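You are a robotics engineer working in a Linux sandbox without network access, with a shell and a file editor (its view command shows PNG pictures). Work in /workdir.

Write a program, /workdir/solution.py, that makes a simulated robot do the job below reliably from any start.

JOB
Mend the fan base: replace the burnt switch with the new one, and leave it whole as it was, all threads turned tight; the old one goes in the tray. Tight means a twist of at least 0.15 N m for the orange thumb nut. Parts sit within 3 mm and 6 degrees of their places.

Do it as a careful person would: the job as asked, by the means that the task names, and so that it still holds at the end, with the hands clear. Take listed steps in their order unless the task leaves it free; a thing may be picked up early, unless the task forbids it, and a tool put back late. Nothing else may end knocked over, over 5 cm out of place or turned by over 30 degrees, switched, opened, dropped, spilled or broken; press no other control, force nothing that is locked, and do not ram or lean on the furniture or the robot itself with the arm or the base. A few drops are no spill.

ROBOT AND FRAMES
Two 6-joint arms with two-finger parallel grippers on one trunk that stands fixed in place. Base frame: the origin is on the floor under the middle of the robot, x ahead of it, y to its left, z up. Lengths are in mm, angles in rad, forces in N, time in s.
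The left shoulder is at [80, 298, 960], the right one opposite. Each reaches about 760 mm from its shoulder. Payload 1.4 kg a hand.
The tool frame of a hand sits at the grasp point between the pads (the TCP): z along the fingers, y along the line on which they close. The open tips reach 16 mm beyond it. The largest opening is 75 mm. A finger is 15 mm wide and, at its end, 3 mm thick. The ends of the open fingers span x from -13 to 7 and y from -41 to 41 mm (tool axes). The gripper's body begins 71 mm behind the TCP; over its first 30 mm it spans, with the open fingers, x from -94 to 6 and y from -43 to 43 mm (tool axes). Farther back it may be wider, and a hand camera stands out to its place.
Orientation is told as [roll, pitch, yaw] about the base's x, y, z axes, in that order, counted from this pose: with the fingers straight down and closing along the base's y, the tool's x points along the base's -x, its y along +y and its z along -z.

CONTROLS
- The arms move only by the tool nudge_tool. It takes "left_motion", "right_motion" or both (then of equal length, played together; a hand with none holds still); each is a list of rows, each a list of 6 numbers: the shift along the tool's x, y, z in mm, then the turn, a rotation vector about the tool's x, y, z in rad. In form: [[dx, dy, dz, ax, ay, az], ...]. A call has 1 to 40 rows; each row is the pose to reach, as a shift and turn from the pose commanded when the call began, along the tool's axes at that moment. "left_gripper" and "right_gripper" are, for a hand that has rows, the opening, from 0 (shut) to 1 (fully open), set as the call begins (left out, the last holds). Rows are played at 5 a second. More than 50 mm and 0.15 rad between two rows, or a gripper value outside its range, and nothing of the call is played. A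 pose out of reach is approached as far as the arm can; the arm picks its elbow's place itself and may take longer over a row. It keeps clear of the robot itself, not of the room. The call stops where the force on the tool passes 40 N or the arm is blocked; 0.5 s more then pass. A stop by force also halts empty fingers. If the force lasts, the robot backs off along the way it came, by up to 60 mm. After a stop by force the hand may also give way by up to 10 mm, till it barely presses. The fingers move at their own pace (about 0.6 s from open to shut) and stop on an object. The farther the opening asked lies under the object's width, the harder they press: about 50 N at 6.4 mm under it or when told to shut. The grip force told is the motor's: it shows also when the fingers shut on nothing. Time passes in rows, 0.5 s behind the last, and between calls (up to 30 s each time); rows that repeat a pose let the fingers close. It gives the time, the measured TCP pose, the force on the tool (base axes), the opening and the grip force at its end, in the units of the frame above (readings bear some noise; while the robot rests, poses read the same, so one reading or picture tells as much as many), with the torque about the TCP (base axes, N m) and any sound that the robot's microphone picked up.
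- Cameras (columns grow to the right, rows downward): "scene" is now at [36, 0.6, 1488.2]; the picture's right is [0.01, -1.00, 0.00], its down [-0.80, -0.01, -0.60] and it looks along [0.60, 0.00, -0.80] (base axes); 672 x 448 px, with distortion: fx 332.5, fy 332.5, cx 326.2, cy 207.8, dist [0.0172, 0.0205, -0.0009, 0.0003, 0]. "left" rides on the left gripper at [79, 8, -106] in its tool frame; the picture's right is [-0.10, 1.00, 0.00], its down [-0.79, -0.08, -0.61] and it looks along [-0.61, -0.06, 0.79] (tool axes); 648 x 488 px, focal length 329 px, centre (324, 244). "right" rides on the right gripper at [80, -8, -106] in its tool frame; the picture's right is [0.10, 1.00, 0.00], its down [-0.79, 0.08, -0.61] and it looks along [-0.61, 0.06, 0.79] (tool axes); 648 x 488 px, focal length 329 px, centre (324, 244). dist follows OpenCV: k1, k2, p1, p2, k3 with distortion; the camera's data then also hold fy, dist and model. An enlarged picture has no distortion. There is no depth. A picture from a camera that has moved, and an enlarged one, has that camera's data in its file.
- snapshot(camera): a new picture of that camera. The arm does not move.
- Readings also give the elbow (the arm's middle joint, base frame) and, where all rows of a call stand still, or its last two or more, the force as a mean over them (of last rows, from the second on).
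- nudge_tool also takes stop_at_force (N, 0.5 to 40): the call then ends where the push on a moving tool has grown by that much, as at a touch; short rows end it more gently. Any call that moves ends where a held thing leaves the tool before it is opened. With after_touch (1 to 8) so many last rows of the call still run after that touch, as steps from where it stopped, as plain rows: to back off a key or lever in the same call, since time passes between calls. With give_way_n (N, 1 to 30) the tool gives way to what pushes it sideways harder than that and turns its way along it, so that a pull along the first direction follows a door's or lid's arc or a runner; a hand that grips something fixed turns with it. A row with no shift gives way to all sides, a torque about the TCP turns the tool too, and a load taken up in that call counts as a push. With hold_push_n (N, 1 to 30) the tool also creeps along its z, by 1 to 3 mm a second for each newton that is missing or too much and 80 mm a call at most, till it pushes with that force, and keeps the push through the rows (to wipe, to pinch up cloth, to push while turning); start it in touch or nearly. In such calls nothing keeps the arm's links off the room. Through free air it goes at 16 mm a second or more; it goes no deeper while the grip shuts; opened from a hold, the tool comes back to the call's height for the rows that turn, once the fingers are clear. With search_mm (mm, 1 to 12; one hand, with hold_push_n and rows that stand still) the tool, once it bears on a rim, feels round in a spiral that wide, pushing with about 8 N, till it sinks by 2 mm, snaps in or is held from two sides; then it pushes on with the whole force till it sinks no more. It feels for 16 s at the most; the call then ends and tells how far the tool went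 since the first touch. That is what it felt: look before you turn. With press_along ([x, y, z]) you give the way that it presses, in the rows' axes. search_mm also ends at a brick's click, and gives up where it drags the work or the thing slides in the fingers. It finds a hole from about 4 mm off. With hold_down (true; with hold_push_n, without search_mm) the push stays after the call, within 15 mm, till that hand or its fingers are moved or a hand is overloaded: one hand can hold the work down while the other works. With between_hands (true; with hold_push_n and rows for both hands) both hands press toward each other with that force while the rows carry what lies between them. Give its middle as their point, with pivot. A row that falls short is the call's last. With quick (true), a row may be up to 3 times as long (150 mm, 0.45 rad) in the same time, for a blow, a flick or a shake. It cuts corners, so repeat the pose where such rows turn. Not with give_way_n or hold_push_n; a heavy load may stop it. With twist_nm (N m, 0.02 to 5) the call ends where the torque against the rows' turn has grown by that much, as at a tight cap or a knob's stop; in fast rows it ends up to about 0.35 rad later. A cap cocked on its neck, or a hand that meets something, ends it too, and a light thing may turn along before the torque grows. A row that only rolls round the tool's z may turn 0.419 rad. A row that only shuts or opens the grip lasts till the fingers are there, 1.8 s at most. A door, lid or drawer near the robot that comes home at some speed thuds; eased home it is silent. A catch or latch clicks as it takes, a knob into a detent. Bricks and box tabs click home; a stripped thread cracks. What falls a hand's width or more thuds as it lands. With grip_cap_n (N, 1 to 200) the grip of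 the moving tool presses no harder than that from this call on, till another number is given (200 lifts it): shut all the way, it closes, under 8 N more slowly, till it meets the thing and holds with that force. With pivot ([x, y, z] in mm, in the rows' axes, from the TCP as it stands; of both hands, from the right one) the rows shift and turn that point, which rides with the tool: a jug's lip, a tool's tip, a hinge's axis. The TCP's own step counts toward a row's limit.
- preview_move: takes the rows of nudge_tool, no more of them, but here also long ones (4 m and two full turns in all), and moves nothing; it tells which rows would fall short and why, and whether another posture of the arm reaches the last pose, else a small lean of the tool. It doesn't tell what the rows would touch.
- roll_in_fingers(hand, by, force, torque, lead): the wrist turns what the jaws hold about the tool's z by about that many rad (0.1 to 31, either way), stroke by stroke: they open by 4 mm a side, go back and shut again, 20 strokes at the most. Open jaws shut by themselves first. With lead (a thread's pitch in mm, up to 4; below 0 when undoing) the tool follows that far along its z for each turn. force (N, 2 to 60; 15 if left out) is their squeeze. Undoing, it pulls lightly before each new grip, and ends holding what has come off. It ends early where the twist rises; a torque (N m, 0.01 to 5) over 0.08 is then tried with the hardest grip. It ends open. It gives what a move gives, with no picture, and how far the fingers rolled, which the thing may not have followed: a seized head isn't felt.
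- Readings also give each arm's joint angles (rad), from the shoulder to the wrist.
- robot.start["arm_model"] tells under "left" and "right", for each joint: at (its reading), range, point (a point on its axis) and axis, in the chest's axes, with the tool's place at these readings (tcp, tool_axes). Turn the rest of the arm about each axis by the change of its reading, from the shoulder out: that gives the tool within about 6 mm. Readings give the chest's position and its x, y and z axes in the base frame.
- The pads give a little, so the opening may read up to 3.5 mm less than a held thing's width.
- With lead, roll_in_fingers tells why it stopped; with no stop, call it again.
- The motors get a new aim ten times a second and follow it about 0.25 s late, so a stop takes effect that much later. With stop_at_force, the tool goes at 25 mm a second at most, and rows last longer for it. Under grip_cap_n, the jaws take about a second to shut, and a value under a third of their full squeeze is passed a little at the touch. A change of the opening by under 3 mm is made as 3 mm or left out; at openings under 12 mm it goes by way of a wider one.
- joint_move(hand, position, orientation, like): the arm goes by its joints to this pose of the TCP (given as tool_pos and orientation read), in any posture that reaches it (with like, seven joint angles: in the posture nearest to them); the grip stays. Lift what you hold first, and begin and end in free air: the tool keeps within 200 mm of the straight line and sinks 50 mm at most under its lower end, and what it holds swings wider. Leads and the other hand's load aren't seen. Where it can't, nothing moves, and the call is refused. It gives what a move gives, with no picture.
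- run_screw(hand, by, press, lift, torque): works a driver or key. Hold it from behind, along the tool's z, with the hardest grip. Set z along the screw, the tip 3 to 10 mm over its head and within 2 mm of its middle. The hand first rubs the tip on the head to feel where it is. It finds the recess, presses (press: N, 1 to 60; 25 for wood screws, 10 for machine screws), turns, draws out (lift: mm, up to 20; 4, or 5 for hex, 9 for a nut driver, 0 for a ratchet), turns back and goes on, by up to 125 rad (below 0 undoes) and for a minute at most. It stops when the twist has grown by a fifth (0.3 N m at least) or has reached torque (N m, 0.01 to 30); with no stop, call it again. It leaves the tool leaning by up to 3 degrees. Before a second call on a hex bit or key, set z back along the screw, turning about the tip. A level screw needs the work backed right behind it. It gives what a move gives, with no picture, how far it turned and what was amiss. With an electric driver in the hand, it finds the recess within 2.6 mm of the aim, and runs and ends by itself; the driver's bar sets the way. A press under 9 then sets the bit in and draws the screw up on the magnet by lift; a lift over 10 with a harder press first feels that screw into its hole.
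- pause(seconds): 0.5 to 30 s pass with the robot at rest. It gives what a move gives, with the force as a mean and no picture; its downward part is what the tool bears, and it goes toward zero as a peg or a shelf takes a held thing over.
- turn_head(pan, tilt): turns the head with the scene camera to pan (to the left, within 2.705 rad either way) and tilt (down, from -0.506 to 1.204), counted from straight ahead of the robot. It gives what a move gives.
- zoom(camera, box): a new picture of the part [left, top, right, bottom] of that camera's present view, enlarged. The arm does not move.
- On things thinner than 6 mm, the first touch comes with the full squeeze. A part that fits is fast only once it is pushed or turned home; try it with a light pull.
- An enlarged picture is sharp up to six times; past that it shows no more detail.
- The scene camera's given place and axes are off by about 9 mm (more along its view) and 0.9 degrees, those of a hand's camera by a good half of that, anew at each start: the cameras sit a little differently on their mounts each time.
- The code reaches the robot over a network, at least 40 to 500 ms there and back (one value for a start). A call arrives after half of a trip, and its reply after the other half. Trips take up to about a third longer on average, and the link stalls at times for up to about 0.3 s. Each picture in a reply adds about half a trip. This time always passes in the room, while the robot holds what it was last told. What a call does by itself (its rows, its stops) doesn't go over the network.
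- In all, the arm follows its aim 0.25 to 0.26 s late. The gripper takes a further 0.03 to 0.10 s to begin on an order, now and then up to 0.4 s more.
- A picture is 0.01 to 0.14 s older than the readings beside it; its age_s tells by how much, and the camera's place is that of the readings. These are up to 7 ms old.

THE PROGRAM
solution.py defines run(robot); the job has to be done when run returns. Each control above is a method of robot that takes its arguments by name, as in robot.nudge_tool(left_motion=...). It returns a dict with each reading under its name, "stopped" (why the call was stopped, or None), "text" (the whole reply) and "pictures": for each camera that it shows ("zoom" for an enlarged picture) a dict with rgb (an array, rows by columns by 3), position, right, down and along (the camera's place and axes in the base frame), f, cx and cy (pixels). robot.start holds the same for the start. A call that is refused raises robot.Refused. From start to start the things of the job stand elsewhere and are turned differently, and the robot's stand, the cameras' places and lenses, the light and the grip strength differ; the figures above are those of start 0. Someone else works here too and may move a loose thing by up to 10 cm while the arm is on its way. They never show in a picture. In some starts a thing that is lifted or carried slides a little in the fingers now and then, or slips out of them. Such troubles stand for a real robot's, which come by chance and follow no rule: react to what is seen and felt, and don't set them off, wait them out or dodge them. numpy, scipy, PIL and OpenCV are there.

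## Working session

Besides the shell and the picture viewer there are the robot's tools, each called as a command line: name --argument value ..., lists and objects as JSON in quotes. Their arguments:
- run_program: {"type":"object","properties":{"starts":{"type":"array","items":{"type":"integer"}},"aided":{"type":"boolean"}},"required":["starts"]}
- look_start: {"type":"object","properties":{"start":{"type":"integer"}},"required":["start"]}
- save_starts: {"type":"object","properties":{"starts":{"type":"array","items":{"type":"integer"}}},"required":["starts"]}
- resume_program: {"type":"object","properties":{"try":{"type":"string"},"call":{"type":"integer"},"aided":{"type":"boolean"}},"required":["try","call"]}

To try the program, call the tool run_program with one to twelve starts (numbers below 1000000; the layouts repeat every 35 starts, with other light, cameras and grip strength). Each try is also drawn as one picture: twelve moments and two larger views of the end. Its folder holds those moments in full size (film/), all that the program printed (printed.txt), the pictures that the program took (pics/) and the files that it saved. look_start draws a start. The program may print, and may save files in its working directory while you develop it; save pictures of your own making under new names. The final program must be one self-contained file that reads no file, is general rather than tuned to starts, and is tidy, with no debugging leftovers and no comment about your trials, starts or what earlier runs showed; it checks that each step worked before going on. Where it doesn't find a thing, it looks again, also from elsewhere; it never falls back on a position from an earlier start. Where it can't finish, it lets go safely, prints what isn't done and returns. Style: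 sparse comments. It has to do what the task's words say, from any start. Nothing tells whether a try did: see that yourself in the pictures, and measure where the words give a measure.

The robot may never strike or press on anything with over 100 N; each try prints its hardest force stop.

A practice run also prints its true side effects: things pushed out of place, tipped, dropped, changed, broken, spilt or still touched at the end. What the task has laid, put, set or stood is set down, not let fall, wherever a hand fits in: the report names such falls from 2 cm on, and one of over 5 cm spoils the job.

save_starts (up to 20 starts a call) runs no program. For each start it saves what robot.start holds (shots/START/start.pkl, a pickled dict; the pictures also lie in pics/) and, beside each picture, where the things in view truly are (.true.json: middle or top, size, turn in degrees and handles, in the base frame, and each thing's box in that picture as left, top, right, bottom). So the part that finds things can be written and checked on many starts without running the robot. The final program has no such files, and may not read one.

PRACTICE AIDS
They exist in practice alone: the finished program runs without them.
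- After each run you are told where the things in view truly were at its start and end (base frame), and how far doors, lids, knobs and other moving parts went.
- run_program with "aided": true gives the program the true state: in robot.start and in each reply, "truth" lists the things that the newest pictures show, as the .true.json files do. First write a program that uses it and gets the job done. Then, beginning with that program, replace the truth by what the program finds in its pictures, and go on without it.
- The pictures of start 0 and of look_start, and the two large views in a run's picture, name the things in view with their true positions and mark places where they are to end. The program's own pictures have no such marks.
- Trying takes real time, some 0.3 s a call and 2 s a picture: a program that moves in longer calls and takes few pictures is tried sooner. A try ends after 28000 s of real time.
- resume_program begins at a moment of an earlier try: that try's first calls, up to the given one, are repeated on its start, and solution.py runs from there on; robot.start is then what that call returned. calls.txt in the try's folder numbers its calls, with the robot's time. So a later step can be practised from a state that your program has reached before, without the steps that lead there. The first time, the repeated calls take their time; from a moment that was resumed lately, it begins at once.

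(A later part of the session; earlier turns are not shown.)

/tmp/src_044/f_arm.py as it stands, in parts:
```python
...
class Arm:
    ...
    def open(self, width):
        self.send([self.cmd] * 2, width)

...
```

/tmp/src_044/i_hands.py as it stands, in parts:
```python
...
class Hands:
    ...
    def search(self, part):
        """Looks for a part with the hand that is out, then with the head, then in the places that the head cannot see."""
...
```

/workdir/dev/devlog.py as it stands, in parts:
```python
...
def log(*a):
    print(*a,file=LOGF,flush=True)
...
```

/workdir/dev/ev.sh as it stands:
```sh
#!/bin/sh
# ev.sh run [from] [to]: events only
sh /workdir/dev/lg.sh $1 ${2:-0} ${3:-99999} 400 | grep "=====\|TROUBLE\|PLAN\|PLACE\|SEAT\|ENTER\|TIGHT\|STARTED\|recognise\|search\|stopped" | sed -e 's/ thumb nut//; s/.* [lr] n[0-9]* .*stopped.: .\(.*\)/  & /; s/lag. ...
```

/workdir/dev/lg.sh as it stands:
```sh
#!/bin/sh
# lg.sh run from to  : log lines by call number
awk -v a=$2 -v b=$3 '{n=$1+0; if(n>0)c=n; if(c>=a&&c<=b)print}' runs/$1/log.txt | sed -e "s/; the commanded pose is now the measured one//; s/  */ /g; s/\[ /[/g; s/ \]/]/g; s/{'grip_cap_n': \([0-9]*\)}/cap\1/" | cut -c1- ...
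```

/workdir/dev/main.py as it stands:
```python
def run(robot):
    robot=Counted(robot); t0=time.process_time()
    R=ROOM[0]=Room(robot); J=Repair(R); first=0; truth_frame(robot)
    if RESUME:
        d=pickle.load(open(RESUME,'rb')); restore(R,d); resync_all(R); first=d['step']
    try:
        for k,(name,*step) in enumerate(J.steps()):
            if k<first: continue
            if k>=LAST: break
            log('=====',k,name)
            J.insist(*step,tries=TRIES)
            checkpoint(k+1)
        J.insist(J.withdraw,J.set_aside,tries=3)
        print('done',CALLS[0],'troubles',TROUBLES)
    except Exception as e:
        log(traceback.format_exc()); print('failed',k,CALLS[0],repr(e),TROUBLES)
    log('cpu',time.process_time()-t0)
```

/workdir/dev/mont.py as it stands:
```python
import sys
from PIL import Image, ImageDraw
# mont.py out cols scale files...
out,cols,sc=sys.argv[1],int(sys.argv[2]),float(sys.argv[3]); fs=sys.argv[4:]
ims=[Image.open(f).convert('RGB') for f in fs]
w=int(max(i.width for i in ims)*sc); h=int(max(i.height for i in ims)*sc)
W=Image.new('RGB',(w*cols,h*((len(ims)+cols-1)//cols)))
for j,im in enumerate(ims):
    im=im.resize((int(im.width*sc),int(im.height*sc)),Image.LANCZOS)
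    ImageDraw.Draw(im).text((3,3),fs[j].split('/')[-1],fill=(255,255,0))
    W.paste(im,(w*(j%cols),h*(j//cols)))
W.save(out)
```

```bash
cd /workdir; O=runs/045_start140/ov; python dev/mont.py /tmp/m.png 3 0.8 $O/0643_above.jpg $O/0664_measure.jpg $O/0667_measure.jpg $O/0679_sight.jpg $O/0686_rec.jpg $O/0689_sight.jpg; sh dev/lg.sh 045_start140 692 780 190 | grep -v "likeness" | awk '!/ n[12] / || ($1>752 && $1<765)' | sed 's/lag.*F /F /'; sh dev/lg.sh 045_start140 1097 1108 190 | awk '!/ n[12] /'
```

```text
 692 sight cover 0.67 115 change [1.5 0.5 5.8] [-0.19 -0.46 0.14]
 692 LOCATED cover [-4. 10.9 72.4] tilt 4.4 yaw 1.7
 697 sight fan base 0.55 107 change [-0.6 0. 1.] [-0.08 0.05 0.04]
 698 sight cover 0.65 78 change [3.1 0.2 -1.] [-0.86 1.35 -0.3]
 698 LOCATED cover [-5.4 11.6 73.2] tilt 3.6 yaw 2.0
 712 1144 l n7 [-3.6 15.1 147.4] F [2. 0.3 -1.8] M [-0.04 0. -0.05] w 36.8 
 713 measure cover 0.74 93 change [-1.1 0.1 3.3] [-0.1 -0.1 -0.1] TRUE [2. 4. 155.] t4 err [-4.8 10. -15.8]
 713 PLACE cover [0. 0. 80.] tilt 0.0 yaw 0.0 True
 714 1147 l n8 [0.9 1.5 167.] F [-0.8 -0.1 -0.6] M [-0.03 0. -0.02] w 36.8 
 715 sight fan base 0.0 0 change [0. -0. 0.] [0. 0. -0.]
 716 measure cover 0.72 92 change [0.7 0.1 0.1] [0. 0. -0.] TRUE [6. -9. 176.] t2 err [-4.4 8.7 -17.4]
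 717 REGISTER 0.8 240 [1.1 0.1 -0.3]
 717 above cover 0.2 48 [-1.9 -4.1 139.2] tilt 0.7 yaw 0.1 was [1.7 -0.3 140.1] tilt 0.5 yaw -0.2 TRUE [6. -9. 176.] t2 err [-8.1 4.9 -18.3]
 722 sight fan base 0.0 0 change [0. -0. 0.] [0. -0. 0.]
 723 measure cover 0.74 94 change [0. 0. 0.] [0. -0. 0.] TRUE [6. -9. 158.] t1 err [-4.9 8.5 -16.9]
 724 REGISTER 0.7756653992395437 204 [0.1 0.1 -0.2]
 724 above cover 0.21 50 [3.4 -3.4 122.8] tilt 0.3 yaw 0.3 was [1. -0.5 122.6] tilt 0.3 yaw -0.2 TRUE [6. -9. 158.] t1 err [-2.5 5.6 -16.7]
 736 sight fan base 0.0 0 change [0. 0. 0.] [0. -0. -0.]
 737 measure cover 0.74 94 change [-0. -0. 0.] [0. -0. -0.] TRUE [6. -9. 159.] t2 err [-4.5 8.3 -16.5]
 738 REGISTER 0.7908745247148289 208 [0. -0. 0.]
 738 above cover 0.22 52 [5. -3.7 124.2] tilt 0.3 yaw 0.0 was [1.7 -0.7 124.] tilt 0.4 yaw -0.1 TRUE [6. -9. 159.] t2 err [-1.1 5.3 -16.3]
 743 sight fan base 0.0 0 change [0. 0. 0.] [-0. 0. 0.]
 744 measure cover 0.76 96 change [0. -0. -0.] [-0. 0. -0.] TRUE [7. -9. 160.] t2 err [-4.4 9.4 -17.1]
 745 REGISTER 0.774074074074074 209 [-0.1 0. -0.]
 745 above cover 0.22 51 [3.6 -3.5 124.1] tilt 0.7 yaw 0.2 was [2.8 0.4 124.4] tilt 0.7 yaw -0.1 TRUE [7. -9. 160.] t2 err [-3.7 5.5 -17.4]
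 753 1177 l n1 [0.3 1.5 136.4] F [-0.6 0.3 -1.1] M [0.04 0.01 -0.01] w 36.8 
 754 1178 l n1 [-0.4 1.4 133.3] F [0.7 -0.2 -0.5] M [-0.01 0.04 0.] w 36.8 
 755 1178 l n1 [-0.2 1.4 131.7] F [0.1 -0.4 -1.1] M [-0.02 0.04 -0.02] w 36.8 
 756 1179 l n1 [0.2 1.6 129.7] F [-4.3 0.5 -1.7] M [-0.02 0.02 -0.01] w 36.8 
 757 1180 l n1 [0.3 1.8 129.1] F [3.8 0.4 5.4] M [0.43 0.18 0.01] w 36.8 
 758 FELT [-5.4, 12.0, -32.1] stopped in row 4 (left hand): it sank and bears again, or is held from two sides
 760 measure cover 0.78 72 change [0.3 -0.6 1.6] [-0.3 -4.9 -0.3] TRUE [1. 2. 106.] t4 err [-5.8 8. -18.5]
 760 ENTER cover [-4.2 9.1 69.] tilt 3.5 yaw 1.1 -10.9740130605569
 761 1199 l n1 [-6.6 12.6 97.3] F [4.4 0.2 5.7] M [0.52 0.42 -0.12] w 36.8 
 762 1200 l n1 [-6.7 12.7 96.9] F [1. 0.5 4.8] M [0.47 0.39 -0.08] w 36.8 
 763 1200 l n1 [-6.6 12.7 96.5] F [2.6 1.2 6.9] M [0.6 0.48 -0.12] w 36.8 
 764 1201 l n1 [-6.7 12.4 96.] F [2.4 1.3 11.5] M [0.61 0.52 -0.23] w 36.8 
 770 1209 l n8 [-3.3 11.8 143.2] F [2.5 -0.1 0.4] M [-0.02 -0.03 0.] w 58.6 
 771 sight fan base 0.6 121 change [1.4 -0.2 4.2] [-0.04 -0.64 -0.01]
 772 sight cover 0.41 73 change [2.5 -2.8 2.4] [-0.22 0.12 0.13]
 773 sight fan base 0.62 123 change [-0.1 -0.2 0.1] [0.09 -0.05 -0.03]
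 774 sight fan base 0.51 122 change [-0.1 -0.2 0.1] [0.06 -0.04 -0.02]
 775 1218 l n32 [-278.1 362.2 283.4] F [-0.5 -0.4 -0.7] M [-0.01 -0.06 0.04] w 58.6 
 777 REGISTER 0.6871401151631478 358 [-0.8 -0.2 0.2]
 778 recognise cover 0.62 0.61 [-4.1 -1.8 95.7] tilt 4.5 yaw 0.7 TRUE [1. 2. 106.] t4 err [-5.9 -2.6 8.2]
 778 SEAT cover False 0.0
 778 PLAN cover from [-4.1 -1.8 95.7] tilt 4.5 yaw 0.7 left width 37 59 roll -2 lean -14 cost 0.48 
 779 1229 l n31 g59 [-4.2 2. 182.7] F [-3.6 0.5 -0.8] M [0.02 -0.04 0.03] w 58.6 
 780 sight fan base 0.71 15 change [-0.1 -0.2 -0.1] [-0.02 -0.02 -0.]
1097 FELT [-3.3, 5.7, -32.7] stopped in row 4 (left hand): it sank and bears again, or is held from two sides
1099 likeness 0.19
1099 measure cover 0.76 65 change [-0.1 -0.1 1.4] [0.6 -0.3 -0.1] TRUE [1. 3. 106.] t5 err [-8. 6.2 -19.4]
1099 likeness 0.19
1099 ENTER cover [-6.3 8.4 68.1] tilt 3.2 yaw 1.9 -11.873376550701096
1106 1669 l n8 [-5.8 11.8 141.3] lag [0.3 0.4 -2.7] [0. 0.3 -0.1] F [1.7 -0.8 -2.3] M [0.01 -0.01 -0.04] w 58.6 
1107 sight fan base 0.6 117 change [3.1 3.5 1.2] [0.15 -0.46 0.08]
1108 sight cover 0.53 91 change [1.4 0.6 -2.4] [0.03 0.6 0.06]
1108 likeness 0.11
1108 LOCATED cover [-0.8 -0.5 82.1] tilt 0.5 yaw -0.0
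1108 SEAT cover True 0.0
CHECKPOINT 9 call 1108
===== 9 screw on the near thumb nut
1108 PLAN near thumb nut from [-26. 177.2 -0.5] tilt 0.0 yaw 44.0 left width 25.5 39.5 roll 0 lean -10 cost 0.2 
```

View /tmp/m.png

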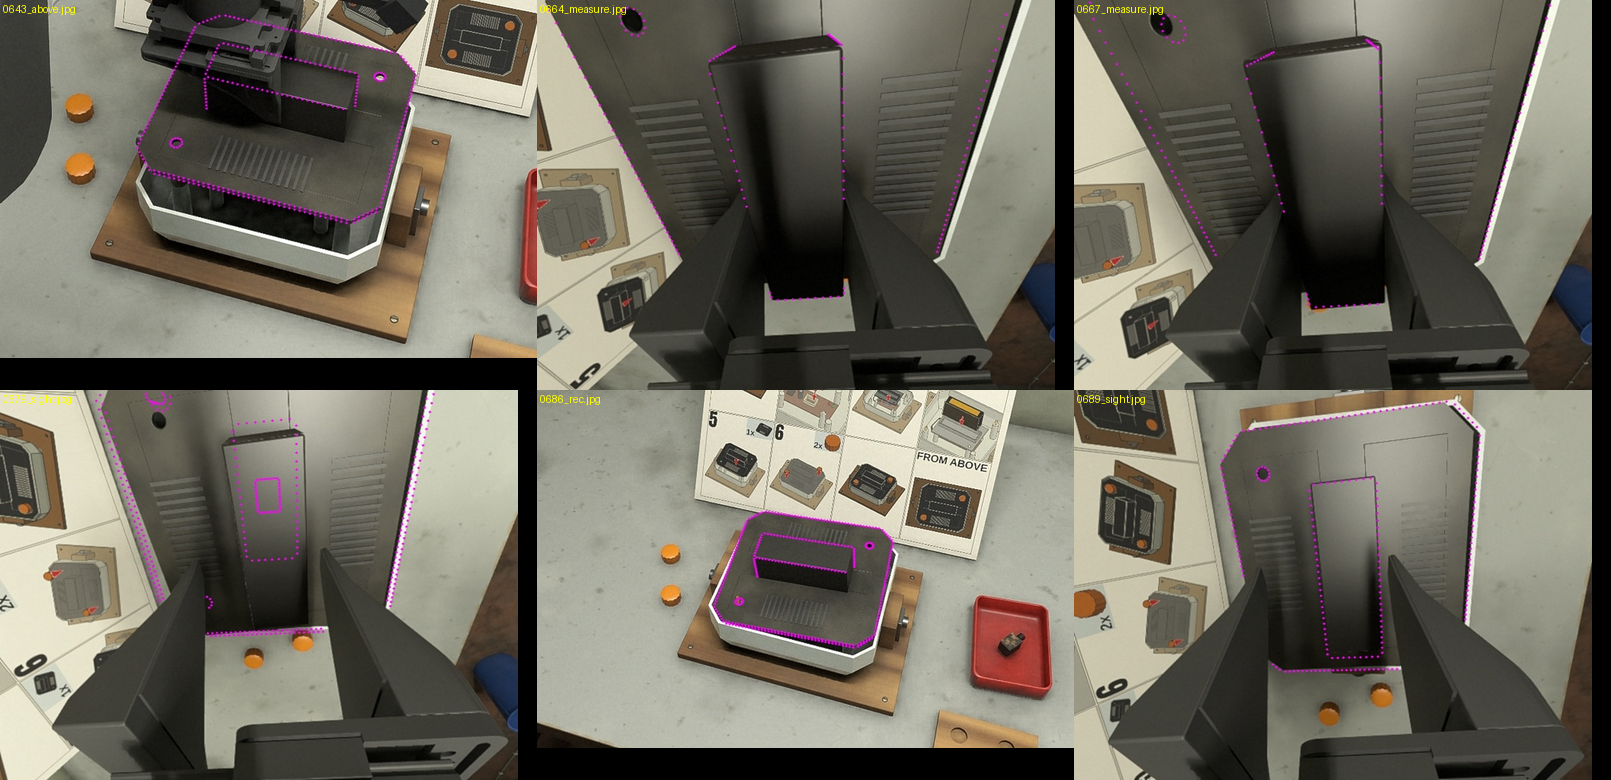

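```bash
cd /workdir; cat > /tmp/s.py <<'E'
import re,glob,numpy as np
for f in sorted(glob.glob('/workdir/runs/0[34][0-9]_start*/log.txt')):
    if int(f.split('/')[3][:3])<36: continue
    s=open(f).read()
    if '===== 8' not in s: continue
    s=s.split('===== 8')[1].split('===== 9')[0]
    n=s.count('FELT'); ent=re.findall(r'ENTER cover \[(.*?)\] tilt (\S+) yaw (\S+)',s)
    ab=[float(x) for x in re.findall(r'above cover (\S+)',s)]
    sh=re.findall(r'sight cover (\S+) (\d+)',s)[-1:]; loc=re.findall(r'LOCATED cover \[(.*?)\] tilt (\S+)',s)[-1:]
    sb=re.findall(r'sight fan base (\S+)',s)[-1:]
    print(f.split('/')[3][:3],f.split('/')[3][9:],'F',n,[(round(float(e[0].split()[2])-80,1),float(e[1])) for e in ent][:4],'ab',min(ab,default=0),'b',*sb,'c',*[x[0] for x in sh],*[(round(float(l[0].split()[2])-80,1),float(l[1])) for l in loc])
E
python /tmp/s.py > /tmp/s.txt; wc -l /tmp/s.txt; grep -v "F 0" /tmp/s.txt; python - <<'E'
import re,numpy as np
L=[l for l in open('/tmp/s.txt') if 'F 0' in l]
for name,pat in (('enter z',r'\[\((\S+),'),('enter tilt',r'\[\(\S+ (\S+?)\)'),('above',r'ab (\S+)'),('base',r' b (\S+)'),('cover',r' c (\S+)'),('loc z',r' c \S+ \((\S+),'),('loc tilt',r' c \S+ \(\S+ (\S+)\)')):
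    v=[float(m.group(1)) for l in L if (m:=re.search(pat,l))]; print(name,len(v),np.percentile(v,[0,5,50,95,100]).round(2))
E
```

```text
56 /tmp/s.txt
038 52 F 1 [(2.5, 1.4)] ab 0.77 b 0.93 c 0.68 (1.1, 0.6)
038 60 F 12 [(13.7, 4.0), (12.9, 1.0), (8.0, 3.0), (10.2, 3.2)] ab 0.62 b 0.99 c 0.74 (2.0, 0.4)
041 65 F 1 [(4.4, 2.0)] ab 0.57 b 1.0 c 0.71 (2.2, 0.7)
041 67 F 1 [(1.6, 1.4)] ab 0.75 b 0.95 c 0.7 (2.1, 0.8)
041 96 F 1 [(0.4, 0.2)] ab 0.65 b 0.95 c 0.64 (-0.5, 0.9)
043 113 F 1 [(0.8, 1.5)] ab 0.63 b 0.88 c 0.71 (1.9, 0.9)
043 118 F 2 [(7.9, 5.7), (-1.7, 0.5)] ab 0.63 b 0.92 c 0.72 (2.2, 0.3)
043 119 F 1 [(0.0, 1.8)] ab 0.62 b 0.98 c 0.69 (2.1, 1.0)
044 124 F 1 [(1.8, 0.4)] ab 0.59 b 0.9 c 0.66 (2.3, 0.3)
045 135 F 1 [(3.8, 0.5)] ab 0.75 b 0.92 c 0.67 (2.1, 0.6)
045 140 F 11 [(3.6, 3.6), (-11.0, 3.5), (1.7, 1.4), (-2.4, 1.5)] ab 0.19 b 0.6 c 0.53 (2.1, 0.5)
045 141 F 3 [(14.3, 2.5), (2.1, 0.5)] ab 0.71 b 0.97 c 0.66 (2.3, 0.3)
enter z 44 [-4.6  -3.07 -1.6   0.47  4.7 ]
enter tilt 44 [0.1 0.1 0.3 0.6 0.7]
above 44 [0.51 0.56 0.7  0.81 0.86]
base 44 [0.72 0.8  0.95 0.99 1.  ]
cover 44 [0.6  0.63 0.68 0.78 0.84]
loc z 44 [-0.1   0.3   2.1   2.28  2.3 ]
loc tilt 44 [0.  0.1 0.4 1.1 1.4]
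```

```bash
cd /workdir; sh dev/ev.sh 045_start136 640 1460 135 | grep -v "search\|====" | head -70; sh dev/ev.sh 045_start132 280 330 135
```

```text
 672 ENTER cover [0.1 -1.5 77.6] tilt 0.4 yaw -0.3 -2.447140270488262
 680 SEAT cover True 0.0
 680 PLAN near from [-27.2 176.6 -0.5] tilt 0.0 yaw 31.0 left width 25.5 39.5 roll 0 lean -10 cost 0.25 
 699 PLACE near [-56. 68. 80.] tilt 0.0 yaw 64.0 True
   700 1194 l n15 [-65.5 87.3 128.4] ST 'stopped in row 12 (left hand): the held thing left the tool', 'stopped in row 12 (left hand)':
 701 TROUBLE the left arm: stopped in row 12 (left hand): the held thing left the tool
 709 recognise near 0.53 0.49 
 713 recognise near 0.82 0.88 [-83.2 115.9 27.6] tilt 179.6 yaw 47.3 TRUE [-84. 115. 20.] t180 err [0.8 0.9 0.4]
 716 recognise near 0.26 0.15 
 717 recognise near -0.01 0.25 
 718 recognise near -0.01 0.31 
 718 PLAN near from [-82.2 116.4 25.8] tilt 180.0 yaw 111.3 left width 25.5 39.5 roll 0 lean -15 cost 9.93 stops
 737 PLACE near [-93.8 289.4 15.3] tilt 172.5 yaw -44.3 False
 755 PLAN near from [-88.8 288. 13.8] tilt 180.0 yaw -8.8 left width 25.5 39.5 roll 0 lean -35 cost 6.63 stops
 759 TROUBLE the near is not to be seen from the hand
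 769 recognise near 0.83 0.95 [-86.4 287.1 16.3] tilt 179.1 yaw -114.7 TRUE [-87. 287. 8.] t180 err [0.7 0.2 1.2]
 772 recognise near 0.76 0.82 [-85. 286.8 18.1] tilt 177.8 yaw -142.9 TRUE [-87. 287. 8.] t180 err [1.8 -0.3 3.]
 772 PLAN near from [-83.5 287.3 13.8] tilt 180.0 yaw 14.0 left width 25.5 39.5 roll 0 lean -35 cost 6.66 stops
 777 recognise near 0.79 0.65 
 777 TROUBLE the near is not to be seen from the hand
 784 recognise near 0.79 0.68 
 788 recognise near 0.83 0.95 [-86.7 287.5 16.4] tilt 179.3 yaw -106.2 TRUE [-87. 287. 8.] t180 err [0.4 0.6 1.2]
 791 recognise near 0.76 0.82 [-84.9 286.8 18.5] tilt 177.5 yaw -150.8 TRUE [-87. 287. 8.] t180 err [1.8 -0.3 3.4]
 791 PLAN near from [-83.2 287.3 13.8] tilt 180.0 yaw 161.8 left width 25.5 39.5 roll 0 lean -35 cost 8.16 stops
 796 recognise near 0.78 0.7 
 796 TROUBLE the near is not to be seen from the hand
 803 recognise near 0.79 0.74 [41.9 209.6 3.9] tilt 3.0 yaw -0.3 TRUE [39. 209. 8.] t0 err [2.6 0.4 3.1]
 803 PLAN near from [44.3 207.6 -0.5] tilt 0.0 yaw 59.7 left width 25.5 39.5 roll 0 lean 20 cost 0.72 
 825 PLACE near [-56. 68. 80.] tilt 0.0 yaw 56.0 True
 839 ENTER near [-57.1 68.5 87.6] tilt 0.4 yaw 55.5 7.598312148691093
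 843 STARTED [-55.9 71.3 86.4] tilt 0.6 yaw 10.1
 848 SEAT near True 6.0
   909 1626 l n23 g0 [-58.8 73.7 99.1] ST 'stopped in row 21 (left hand): the torque grew by the amount asked', 'stopped in row 21 (lef
 918 TIGHT -0.08888888888889396
 921 SEAT near True 0.3292559271345681
 921 PLAN far from [37. 210.2 -0.5] tilt 0.0 yaw 61.9 left width 25.5 39.5 roll 0 lean 25 cost 0.66 
 926 recognise far 0.1 0.25 
 926 TROUBLE the far is not to be seen from the hand
 934 recognise far 0.02 0.44 
 938 recognise far 0.83 0.96 [-86.8 288.1 16.3] tilt 178.8 yaw -95.8 TRUE [-87. 287. 8.] t180 err [0.3 1.2 1.1]
 941 recognise far 0.75 0.83 [-85.4 286.7 17.7] tilt 177.6 yaw -139.3 TRUE [-87. 287. 8.] t180 err [1.3 -0.4 2.6]
 941 PLAN far from [-84.1 287.1 13.8] tilt 180.0 yaw 135.0 left width 25.5 39.5 roll 0 lean -35 cost 7.58 stops
 945 TROUBLE the far is not to be seen from the hand
 952 recognise far 0.1 0.66 
 956 recognise far 0.83 0.95 [-87.5 287.6 16.8] tilt 178.6 yaw -102.0 TRUE [-87. 287. 8.] t180 err [-0.4 0.7 1.6]
 959 recognise far 0.75 0.82 [-85.8 286.5 17.9] tilt 177.4 yaw 145.6 TRUE [-87. 287. 8.] t180 err [0.8 -0.4 2.8]
 959 PLAN far from [-84.4 287.1 13.8] tilt 180.0 yaw -153.4 left width 25.5 39.5 roll 0 lean -35 cost 9.07 stops
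 964 recognise far 0.1 0.71 
 964 TROUBLE the far is not to be seen from the hand
 974 recognise far 0.83 0.96 [-87.1 287.9 16.5] tilt 179.4 yaw -119.0 TRUE [-87. 287. 8.] t180 err [-0. 1. 1.4]
 977 recognise far 0.76 0.79 [-85.4 286.8 17.5] tilt 177.8 yaw -125.5 TRUE [-87. 287. 8.] t180 err [1.4 -0.3 2.3]
 977 PLAN far from [-84.1 287.2 13.8] tilt 180.0 yaw 116.6 left width 25.5 39.5 roll 0 lean -35 cost 10.57 stops
 982 recognise far 0.1 0.73 
 982 TROUBLE the far is not to be seen from the hand
 989 recognise far 0.1 0.66 
 993 recognise far 0.83 0.96 [-87.3 287.9 16.6] tilt 179.4 yaw -128.0 TRUE [-87. 287. 8.] t180 err [-0.2 1. 1.4]
 996 recognise far 0.76 0.83 [-85.5 286.5 17.7] tilt 177.6 yaw -142.8 TRUE [-87. 287. 8.] t180 err [1.2 -0.6 2.6]
 996 PLAN far from [-84.1 287. 13.8] tilt 180.0 yaw -135.0 left width 25.5 39.5 roll 0 lean 0 cost 10.72 stops
1015 PLACE far [-76.5 225.6 14.3] tilt 177.5 yaw 15.8 False
1032 PLAN far from [-76.6 224.4 13.8] tilt 180.0 yaw 0.0 left width 25.5 39.5 roll 0 lean -35 cost 7.49 stops
1051 PLACE far [-107.7 -361.3 13.] tilt 92.5 yaw -149.9 False
1061 TROUBLE the far did not meet the table where expected
1068 PLACE far [-91.3 -409.1 13.] tilt 92.5 yaw -149.9 False
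1078 TROUBLE the far did not meet the table where expected
1088 PLACE far [-156.6 -72.7 13.] tilt 92.5 yaw -164.9 False
1105 PLAN far from [-159. -72.9 12.4] tilt 90.0 yaw -165.0 right width 25.5 39.5 roll -8 lean -30 cost 2.64 
1126 PLACE far [56. -68. 80.] tilt 0.0 yaw -8.0 True
1142 FELT [0.1, -1.1, -4.0] stopped in row 4 (right hand): it sank and bears again, or is held from two sides
1144 ENTER far [55. -66.8 87.4] tilt 4.4 yaw -5.8 7.429436094439211
1151 STARTED [55.7 -64.7 84.5] tilt 4.2 yaw -51.7
 291 PLACE new switch [-128.6 -353.9 7.3] tilt 5.0 yaw -150.1 False
   292 636 r n19 [-128.8 -363.3 47.8] ST 'stopped in row 17 (right hand): the held thing left the tool', 'stopped in row 17 (right hand
 293 TROUBLE the right arm: stopped in row 17 (right hand): the held thing left the tool
 301 recognise new switch 0.7 0.77 [-106.7 -326.2 5.2] tilt 90.9 yaw -111.3 TRUE [-102. -327. 17.] t90 err [-3.1 5.2 -5.8]
 301 PLAN new switch from [-107.6 -327.5 11.] tilt 90.0 yaw -111.0 left width 16.0 30.0 roll 6 lean 45 cost 7.99 stops
 321 PLACE new switch [-81.3 -322. 8.] tilt 7.5 yaw -150.2 False
```

```bash
cd /workdir; ls; wc -l src/*.py; cat dev/mk.sh dev/final.sh; diff -r src /tmp/src_044 | head
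```

```text
dev
pics
runs
shots
solution.py
src
start0
   232 src/a_geom.py
   123 src/b_kin.py
   262 src/c_vis.py
   124 src/d_body.py
   201 src/e_parts.py
   225 src/f_arm.py
   398 src/g_room.py
   310 src/h_plan.py
   316 src/i_hands.py
   306 src/j_job.py
  2497 total
#!/bin/sh
# usage: mk.sh [resume pickle] ; env LAST, TRIES
cd /workdir
cat src/*.py dev/devlog.py > solution.py
echo "RESUME='$1'; LAST=${LAST:-99}; TRIES=${TRIES:-6}" >> solution.py
cat dev/main.py >> solution.py
#!/bin/sh
cd /workdir
cat src/*.py | grep -v '# DEV$' > solution.py
python - <<'P'
import re,ast,collections
s=open('/workdir/solution.py').read(); t=ast.parse(s)
words=collections.Counter(re.findall(r'\w+',s))
names=[n.name for n in ast.walk(t) if isinstance(n,(ast.FunctionDef,ast.ClassDef))]+[x.id for n in t.body if isinstance(n,ast.Assign) for tg in n.targets for x in ast.walk(tg) if isinstance(x,ast.Name)]
print('unused:',[n for n in names if words[n]<2],'| trace' ,words['trace'],'| lines',s.count('\n'),'| longest',max(map(len,s.split('\n'))))
attrs={x.attr for x in ast.walk(t) if isinstance(x,ast.Attribute) and isinstance(x.ctx,ast.Store)}-{x.attr for x in ast.walk(t) if isinstance(x,ast.Attribute) and isinstance(x.ctx,ast.Load)}
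print('stored only:',attrs)
exec(compile(s,'solution.py','exec'),{})
P
```

```bash
cd /workdir; cat src/j_job.py
```

```text
# ---------------------------------------------------------------- the job

TIGHT = 0.42  # as read; the joints' friction makes up about 0.1 N m of it
LIGHT_GRIP, HARD_GRIP = 25, 45


class Repair(Hands):
    """Takes the base apart, swaps the switches and puts it together again."""

    def insist(self, step, *things, tries=12):
        """Repeats a step until it reports that it is done."""
        troubles = []
        for _ in range(3 * tries):
            try:
                if step(*things):
                    return
            except (Trouble, ValueError, self.room.robot.Refused) as trouble:
                troubles.append(trouble)
                trace('trouble', trouble)  # DEV
                self.recover()
                if len(troubles) == tries:
                    break
        raise Trouble(troubles[-1] if troubles else 'it did not come right')

    def carry(self, part, goal_for):
        """Gets a part into a hand, and gives the place to leave it at if that is its goal; else leaves it on the way."""
        plan = Plan(self.room, part, goal_for(self.room, part))
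        if part.arm is None:
            grip = plan.grip()
            if grip is None:
                part.lost = not part.seated
                if part.seated or not part.small or np.isinf(plan.held.min()):
                    raise Trouble(f'no hand can take the {part.name} to its place')
                self.drag(part, *plan.drag())
                return None
            if not self.take(part, *grip):
                return None
        target, last = plan.place()
        trace('place', part.name, target, last)  # DEV
        if last:
            return target
        self.put_down(part, target)
        return None

    def find(self, part):
        if part.lost:
            self.search(part)

    def set_aside(self, part):
        self.find(part)
        if part.arm is None and self.room.lying(part, part.pose) is not None and self.room.out_of_the_way(part):
            part.reserved = []
            return True
        target = self.carry(part, parking)
        if target is not None:
            self.put_down(part, target)
        return False

    def discard(self, part):
        self.find(part)
        if not self.room.in_tray(part):
            target = self.carry(part, tray_floor)
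            if target is not None:
                self.put_down(part, target, in_tray=True)
        return self.room.in_tray(part)

    # ------------------------------------------------------------ seating

    def align(self, part, home, height, near):
        """Brings a held part to that height over its seat."""
        arm = part.arm
        for k in range(3):
            arm.aim = raised(home, height) @ inv(part.in_hand)
            arm.settle(arm.aim, 0.75 * near)
            self.observe(part)
            arm.aim = raised(home, height) @ inv(part.in_hand)
            miss = arm.miss(arm.aim)
            if np.linalg.norm(miss[:2]) < near and abs(miss[2]) < 3 and np.linalg.norm(miss[3:]) < (1 + near / 2) * DEG:
                return

    def lower(self, part, home, aside):
        """Lowers a part through the narrow places over its seat; gives whether it got through."""
        arm, nut, mouth = part.arm, part in self.room.nuts, part.mouths[-1]
        self.align(part, home @ shift(*aside), part.mouths[0] + 4, 1.2)
        arm.heard = ''
        arm.aim = arm.sink(arm.aim, part.mouths[0] + 18, 4 if nut else 5)
        for _ in part.mouths:
            if nut or (part is self.room.cover and (arm.pose @ part.in_hand - home)[2, 3] > mouth / 2):
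                arm.feel_in()
                self.measure(part)
        off = (arm.pose @ part.in_hand - home)[:3, 3]
        trace('enter', part.name, arm.pose @ part.in_hand, off[2])  # DEV
        return off[2] < mouth and np.linalg.norm(off[:2]) < 7 if nut else off[2] < mouth / 2

    def enter(self, part, home):
        """Brings a held part into its seat. One that does not go in is set down, to be gripped anew."""
        arm = part.arm
        self.travel(arm, raised(home, part.lift) @ inv(part.in_hand))
        self.observe(part)
        for aside in [(0, 0), (0, 0), (1.5, 0), (-1.5, 0), (0, 1.5), (0, -1.5)]:
            if self.lower(part, home, aside):
                return
            arm.follow([raised(arm.pose, part.mouths[0] - part.mouths[-1] + 9)], rest=1, step=4)
        arm.follow([raised(home, part.lift) @ inv(part.in_hand)], rest=1, step=5)
        arm.shunned.append(arm.aim)
        self.set_aside(part)
        raise Trouble(f'the {part.name} does not go into its seat')

    def put_back(self, part):
        self.find(part)
        home = self.carry(part, in_seat)
        if home is None:
            return False
        arm = part.arm
        self.enter(part, home)
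        if 'snap' not in arm.heard:
            arm.sink(arm.aim, 26, part.push)
        fast, arm.heard = part is not self.room.new or 'snap' in arm.heard, ''
        self.let_go(part)
        return self.check_seat(arm, part, home) and fast

    def check_seat(self, arm, part, expected):
        part.pose = expected
        self.confirm(arm, part, 2)
        trace('seat', part.name, part.seated, part.turns)  # DEV
        return part.seated

    # ------------------------------------------------------------ thumb nuts

    def at_nut(self, nut, tools, more=0.):
        return raised(tools, PITCH * np.clip(nut.turns, 0, THREAD) + more)

    def come_to(self, nut, arm, stroke):
        """Brings the open hand down round a nut on its stud."""
        self.use(arm)
        self.travel(arm, raised(stroke[-1], 24), nut.opening(nut.widths[0]))
        self.orient(arm)
        arm.follow(raised(stroke[::-1], 24), rest=1, turn=0.15)
        if not self.orient(arm):
            raise Trouble('the base is not to be seen')
        arm.aim = self.at_nut(nut, stroke[0])
        arm.settle(arm.aim, 1.2, 18)
        # Should the turning be broken off, the nut has to be looked at anew.
        nut.lost = True

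    def turn(self, nut, arm, stroke, force, **stop):
        """Grips a nut and turns it; gives the part of the stroke that was made before the twist rose."""
        if arm.follow(self.at_nut(nut, stroke), 0, wait=1, turn=0.15, grip_cap_n=force, **stop):
            stroke = stroke[:np.clip(np.argmin([gap(T, arm.pose)[1] for T in stroke]) + 1, 2, len(stroke) - 1)]
        nut.turns += sweep(stroke)
        self.check_grip(arm, nut, nut.widths[0])
        return stroke

    def swing_back(self, nut, arm, stroke):
        begin = self.at_nut(nut, stroke[0])
        arm.follow([*self.at_nut(nut, stroke[::-1], 3), begin], nut.opening(nut.widths[0]), wait=1, turn=0.15)
        miss = np.linalg.norm(arm.miss(begin)[:3])
        if miss > 10:
            raise Trouble(f'the fingers caught on something by the {nut.name}')
        arm.steer(begin, [0.6, 0.6, 0.6, 0, 0, 0])
        if miss > 2.5:
            arm.settle(begin, 1.5)

    def lift_off(self, nut, arm, stroke):
        """Pulls lightly at the nut at the end of a stroke, and keeps it if it comes off."""
        held = self.between_pads(arm, nut, arm.pose @ inv(stroke[-1]) @ turned(nut.home, 2 * np.pi * sweep(stroke)))
        if not arm.pull(7):
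            return False
        self.hold(arm, nut, held, nut.widths[0])
        arm.shut(nut.squeeze)
        arm.follow([raised(stroke[-1], nut.lift)], rest=1, step=8)
        self.measure(nut)
        return True

    def undo(self, nut):
        arm, stroke = stroke_for(self.room, nut)
        self.come_to(nut, arm, stroke)
        while nut.turns < 2 * THREAD:
            self.turn(nut, arm, stroke, LIGHT_GRIP if nut.turns > 0.6 else HARD_GRIP)
            if nut.turns > THREAD - 0.3 and self.lift_off(nut, arm, stroke):
                return
            self.swing_back(nut, arm, stroke)
        raise Trouble(f'the {nut.name} does not come off')

    def take_off(self, nut):
        self.find(nut)
        if nut.seated:
            self.undo(nut)
        return self.set_aside(nut)

    def start_thread(self, nut):
        """Sets a nut on its stud and gives it a first turn under a light push."""
        home = self.carry(nut, on_stud)
        if home is None:
            return
        arm = nut.arm
        self.enter(nut, home)
        pressed = arm.sink(raised(arm.pose, 2), 14, nut.push)
        stroke = about(nut, np.arange(22) * -8 * DEG)
        costs = ease(arm, self.room.terrain(), stroke @ home @ inv(nut.in_hand), nut.opening(nut.width), 18)
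        stroke = stroke[:max(7, np.r_[costs > 4, True].argmax())] @ pressed
        arm.follow(stroke, turn=0.15)
        trace('started', arm.pose @ nut.in_hand)  # DEV
        self.let_go(nut)
        if self.check_seat(arm, nut, raised(nut.home, THREAD * PITCH)):
            nut.turns = THREAD + sweep(stroke)

    def tighten(self, nut, arm, stroke):
        """Turns on slowly with a hard grip; gives whether the nut got tight."""
        arm.shut(HARD_GRIP)
        self.check_grip(arm, nut, nut.widths[0])
        stroke = about(nut, np.arange(min(20, int(-sweep(stroke) * 120))) * -3 * DEG) @ stroke[0]
        for k, T in enumerate(stroke[1:], 2):
            arm.follow([self.at_nut(nut, T)])
            if arm.torque[2] > TIGHT:
                arm.follow([self.at_nut(nut, stroke[k - 2])], nut.opening(nut.widths[0]), wait=1)
                return True
        nut.turns += sweep(stroke)
        self.swing_back(nut, arm, stroke)
        return False

    def put_on(self, nut):
        self.find(nut)
        if not nut.seated:
            self.start_thread(nut)
            return False
        arm, stroke = stroke_for(self.room, nut)
        stroke, proof = stroke[::-1], nut.turns - 1
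        self.come_to(nut, arm, stroke)
        while nut.turns > -2.5:
            made = self.turn(nut, arm, stroke, LIGHT_GRIP, twist_nm=0.15)
            if nut.turns < proof:
                proof = -np.inf
                if self.lift_off(nut, arm, made):
                    raise Trouble(f'the {nut.name} has not caught its thread')
            self.swing_back(nut, arm, made)
            if len(made) < len(stroke) and self.tighten(nut, arm, stroke):
                trace('tight', nut.turns)  # DEV
                all_turns_made = abs(nut.turns) < 0.7
                arm.follow([raised(arm.pose, 22)], rest=1, step=8)
                if self.check_seat(arm, nut, nut.home) and nut.turns < (4.5 if all_turns_made else 2.5):
                    return True
                if nut.seated:
                    self.undo(nut)
                raise Trouble(f'the {nut.name} binds before it is down')
        raise Trouble(f'the {nut.name} does not get tight')

    # ------------------------------------------------------------ all of it

    def get_ready(self):
        room = self.room
        for arm in room.arms:
            if arm.frame is None:
                arm.calibrate(View(room.robot.start['pictures'][arm.hand]))
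        for arm in sorted(room.arms, key=lambda arm: arm.pose[2, 3]):
            self.rest(arm)
        if not room.top.any():
            room.survey()
        self.search(room.new)
        for part in (room.cover, room.battery):
            goal = parking(room, part)
            plan = Plan(room, part, goal, room.parts)
            costs = (plan.costs(part.home[None], True) + plan.costs(goal.poses)).min((1, 2)) + goal.costs
            part.reserved = placed(part.shape.solids, goal.poses[costs.argmin()])
        return True

    def withdraw(self, set_down):
        """Sets down what a hand still holds, and takes the hands away."""
        for part in self.room.parts:
            if part.arm:
                set_down(part)
                return False
        for arm in self.room.arms:
            self.rest(arm)
        return True

    def steps(self):
        room = self.room
        return [('find the parts', self.get_ready),
                *[(f'take off the {nut.name}', self.take_off, nut) for nut in room.nuts],
                ('take off the cover', self.set_aside, room.cover),
                ('take out the battery', self.set_aside, room.battery),
                ('put the burnt switch in the tray', self.discard, room.burnt),
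                ('fit the new switch', self.put_back, room.new),
                ('put the battery back', self.put_back, room.battery),
                ('put the cover back', self.put_back, room.cover),
                *[(f'screw on the {nut.name}', self.put_on, nut) for nut in room.nuts]]


def run(robot):
    repair = Repair(Room(robot))
    steps = repair.steps()
    for k, (_, *step) in enumerate(steps):
        try:
            repair.insist(*step)
        except Trouble as trouble:
            print(f'Stopped: {trouble}. Not done: {"; ".join(left[0] for left in steps[k:])}.')
            break
    else:
        print('The switch is replaced and the base is whole again.')
    for set_down in (repair.set_aside, repair.let_down):
        with contextlib.suppress(Trouble):
            return repair.insist(repair.withdraw, set_down, tries=3)
    print('The hands are not clear.')
```

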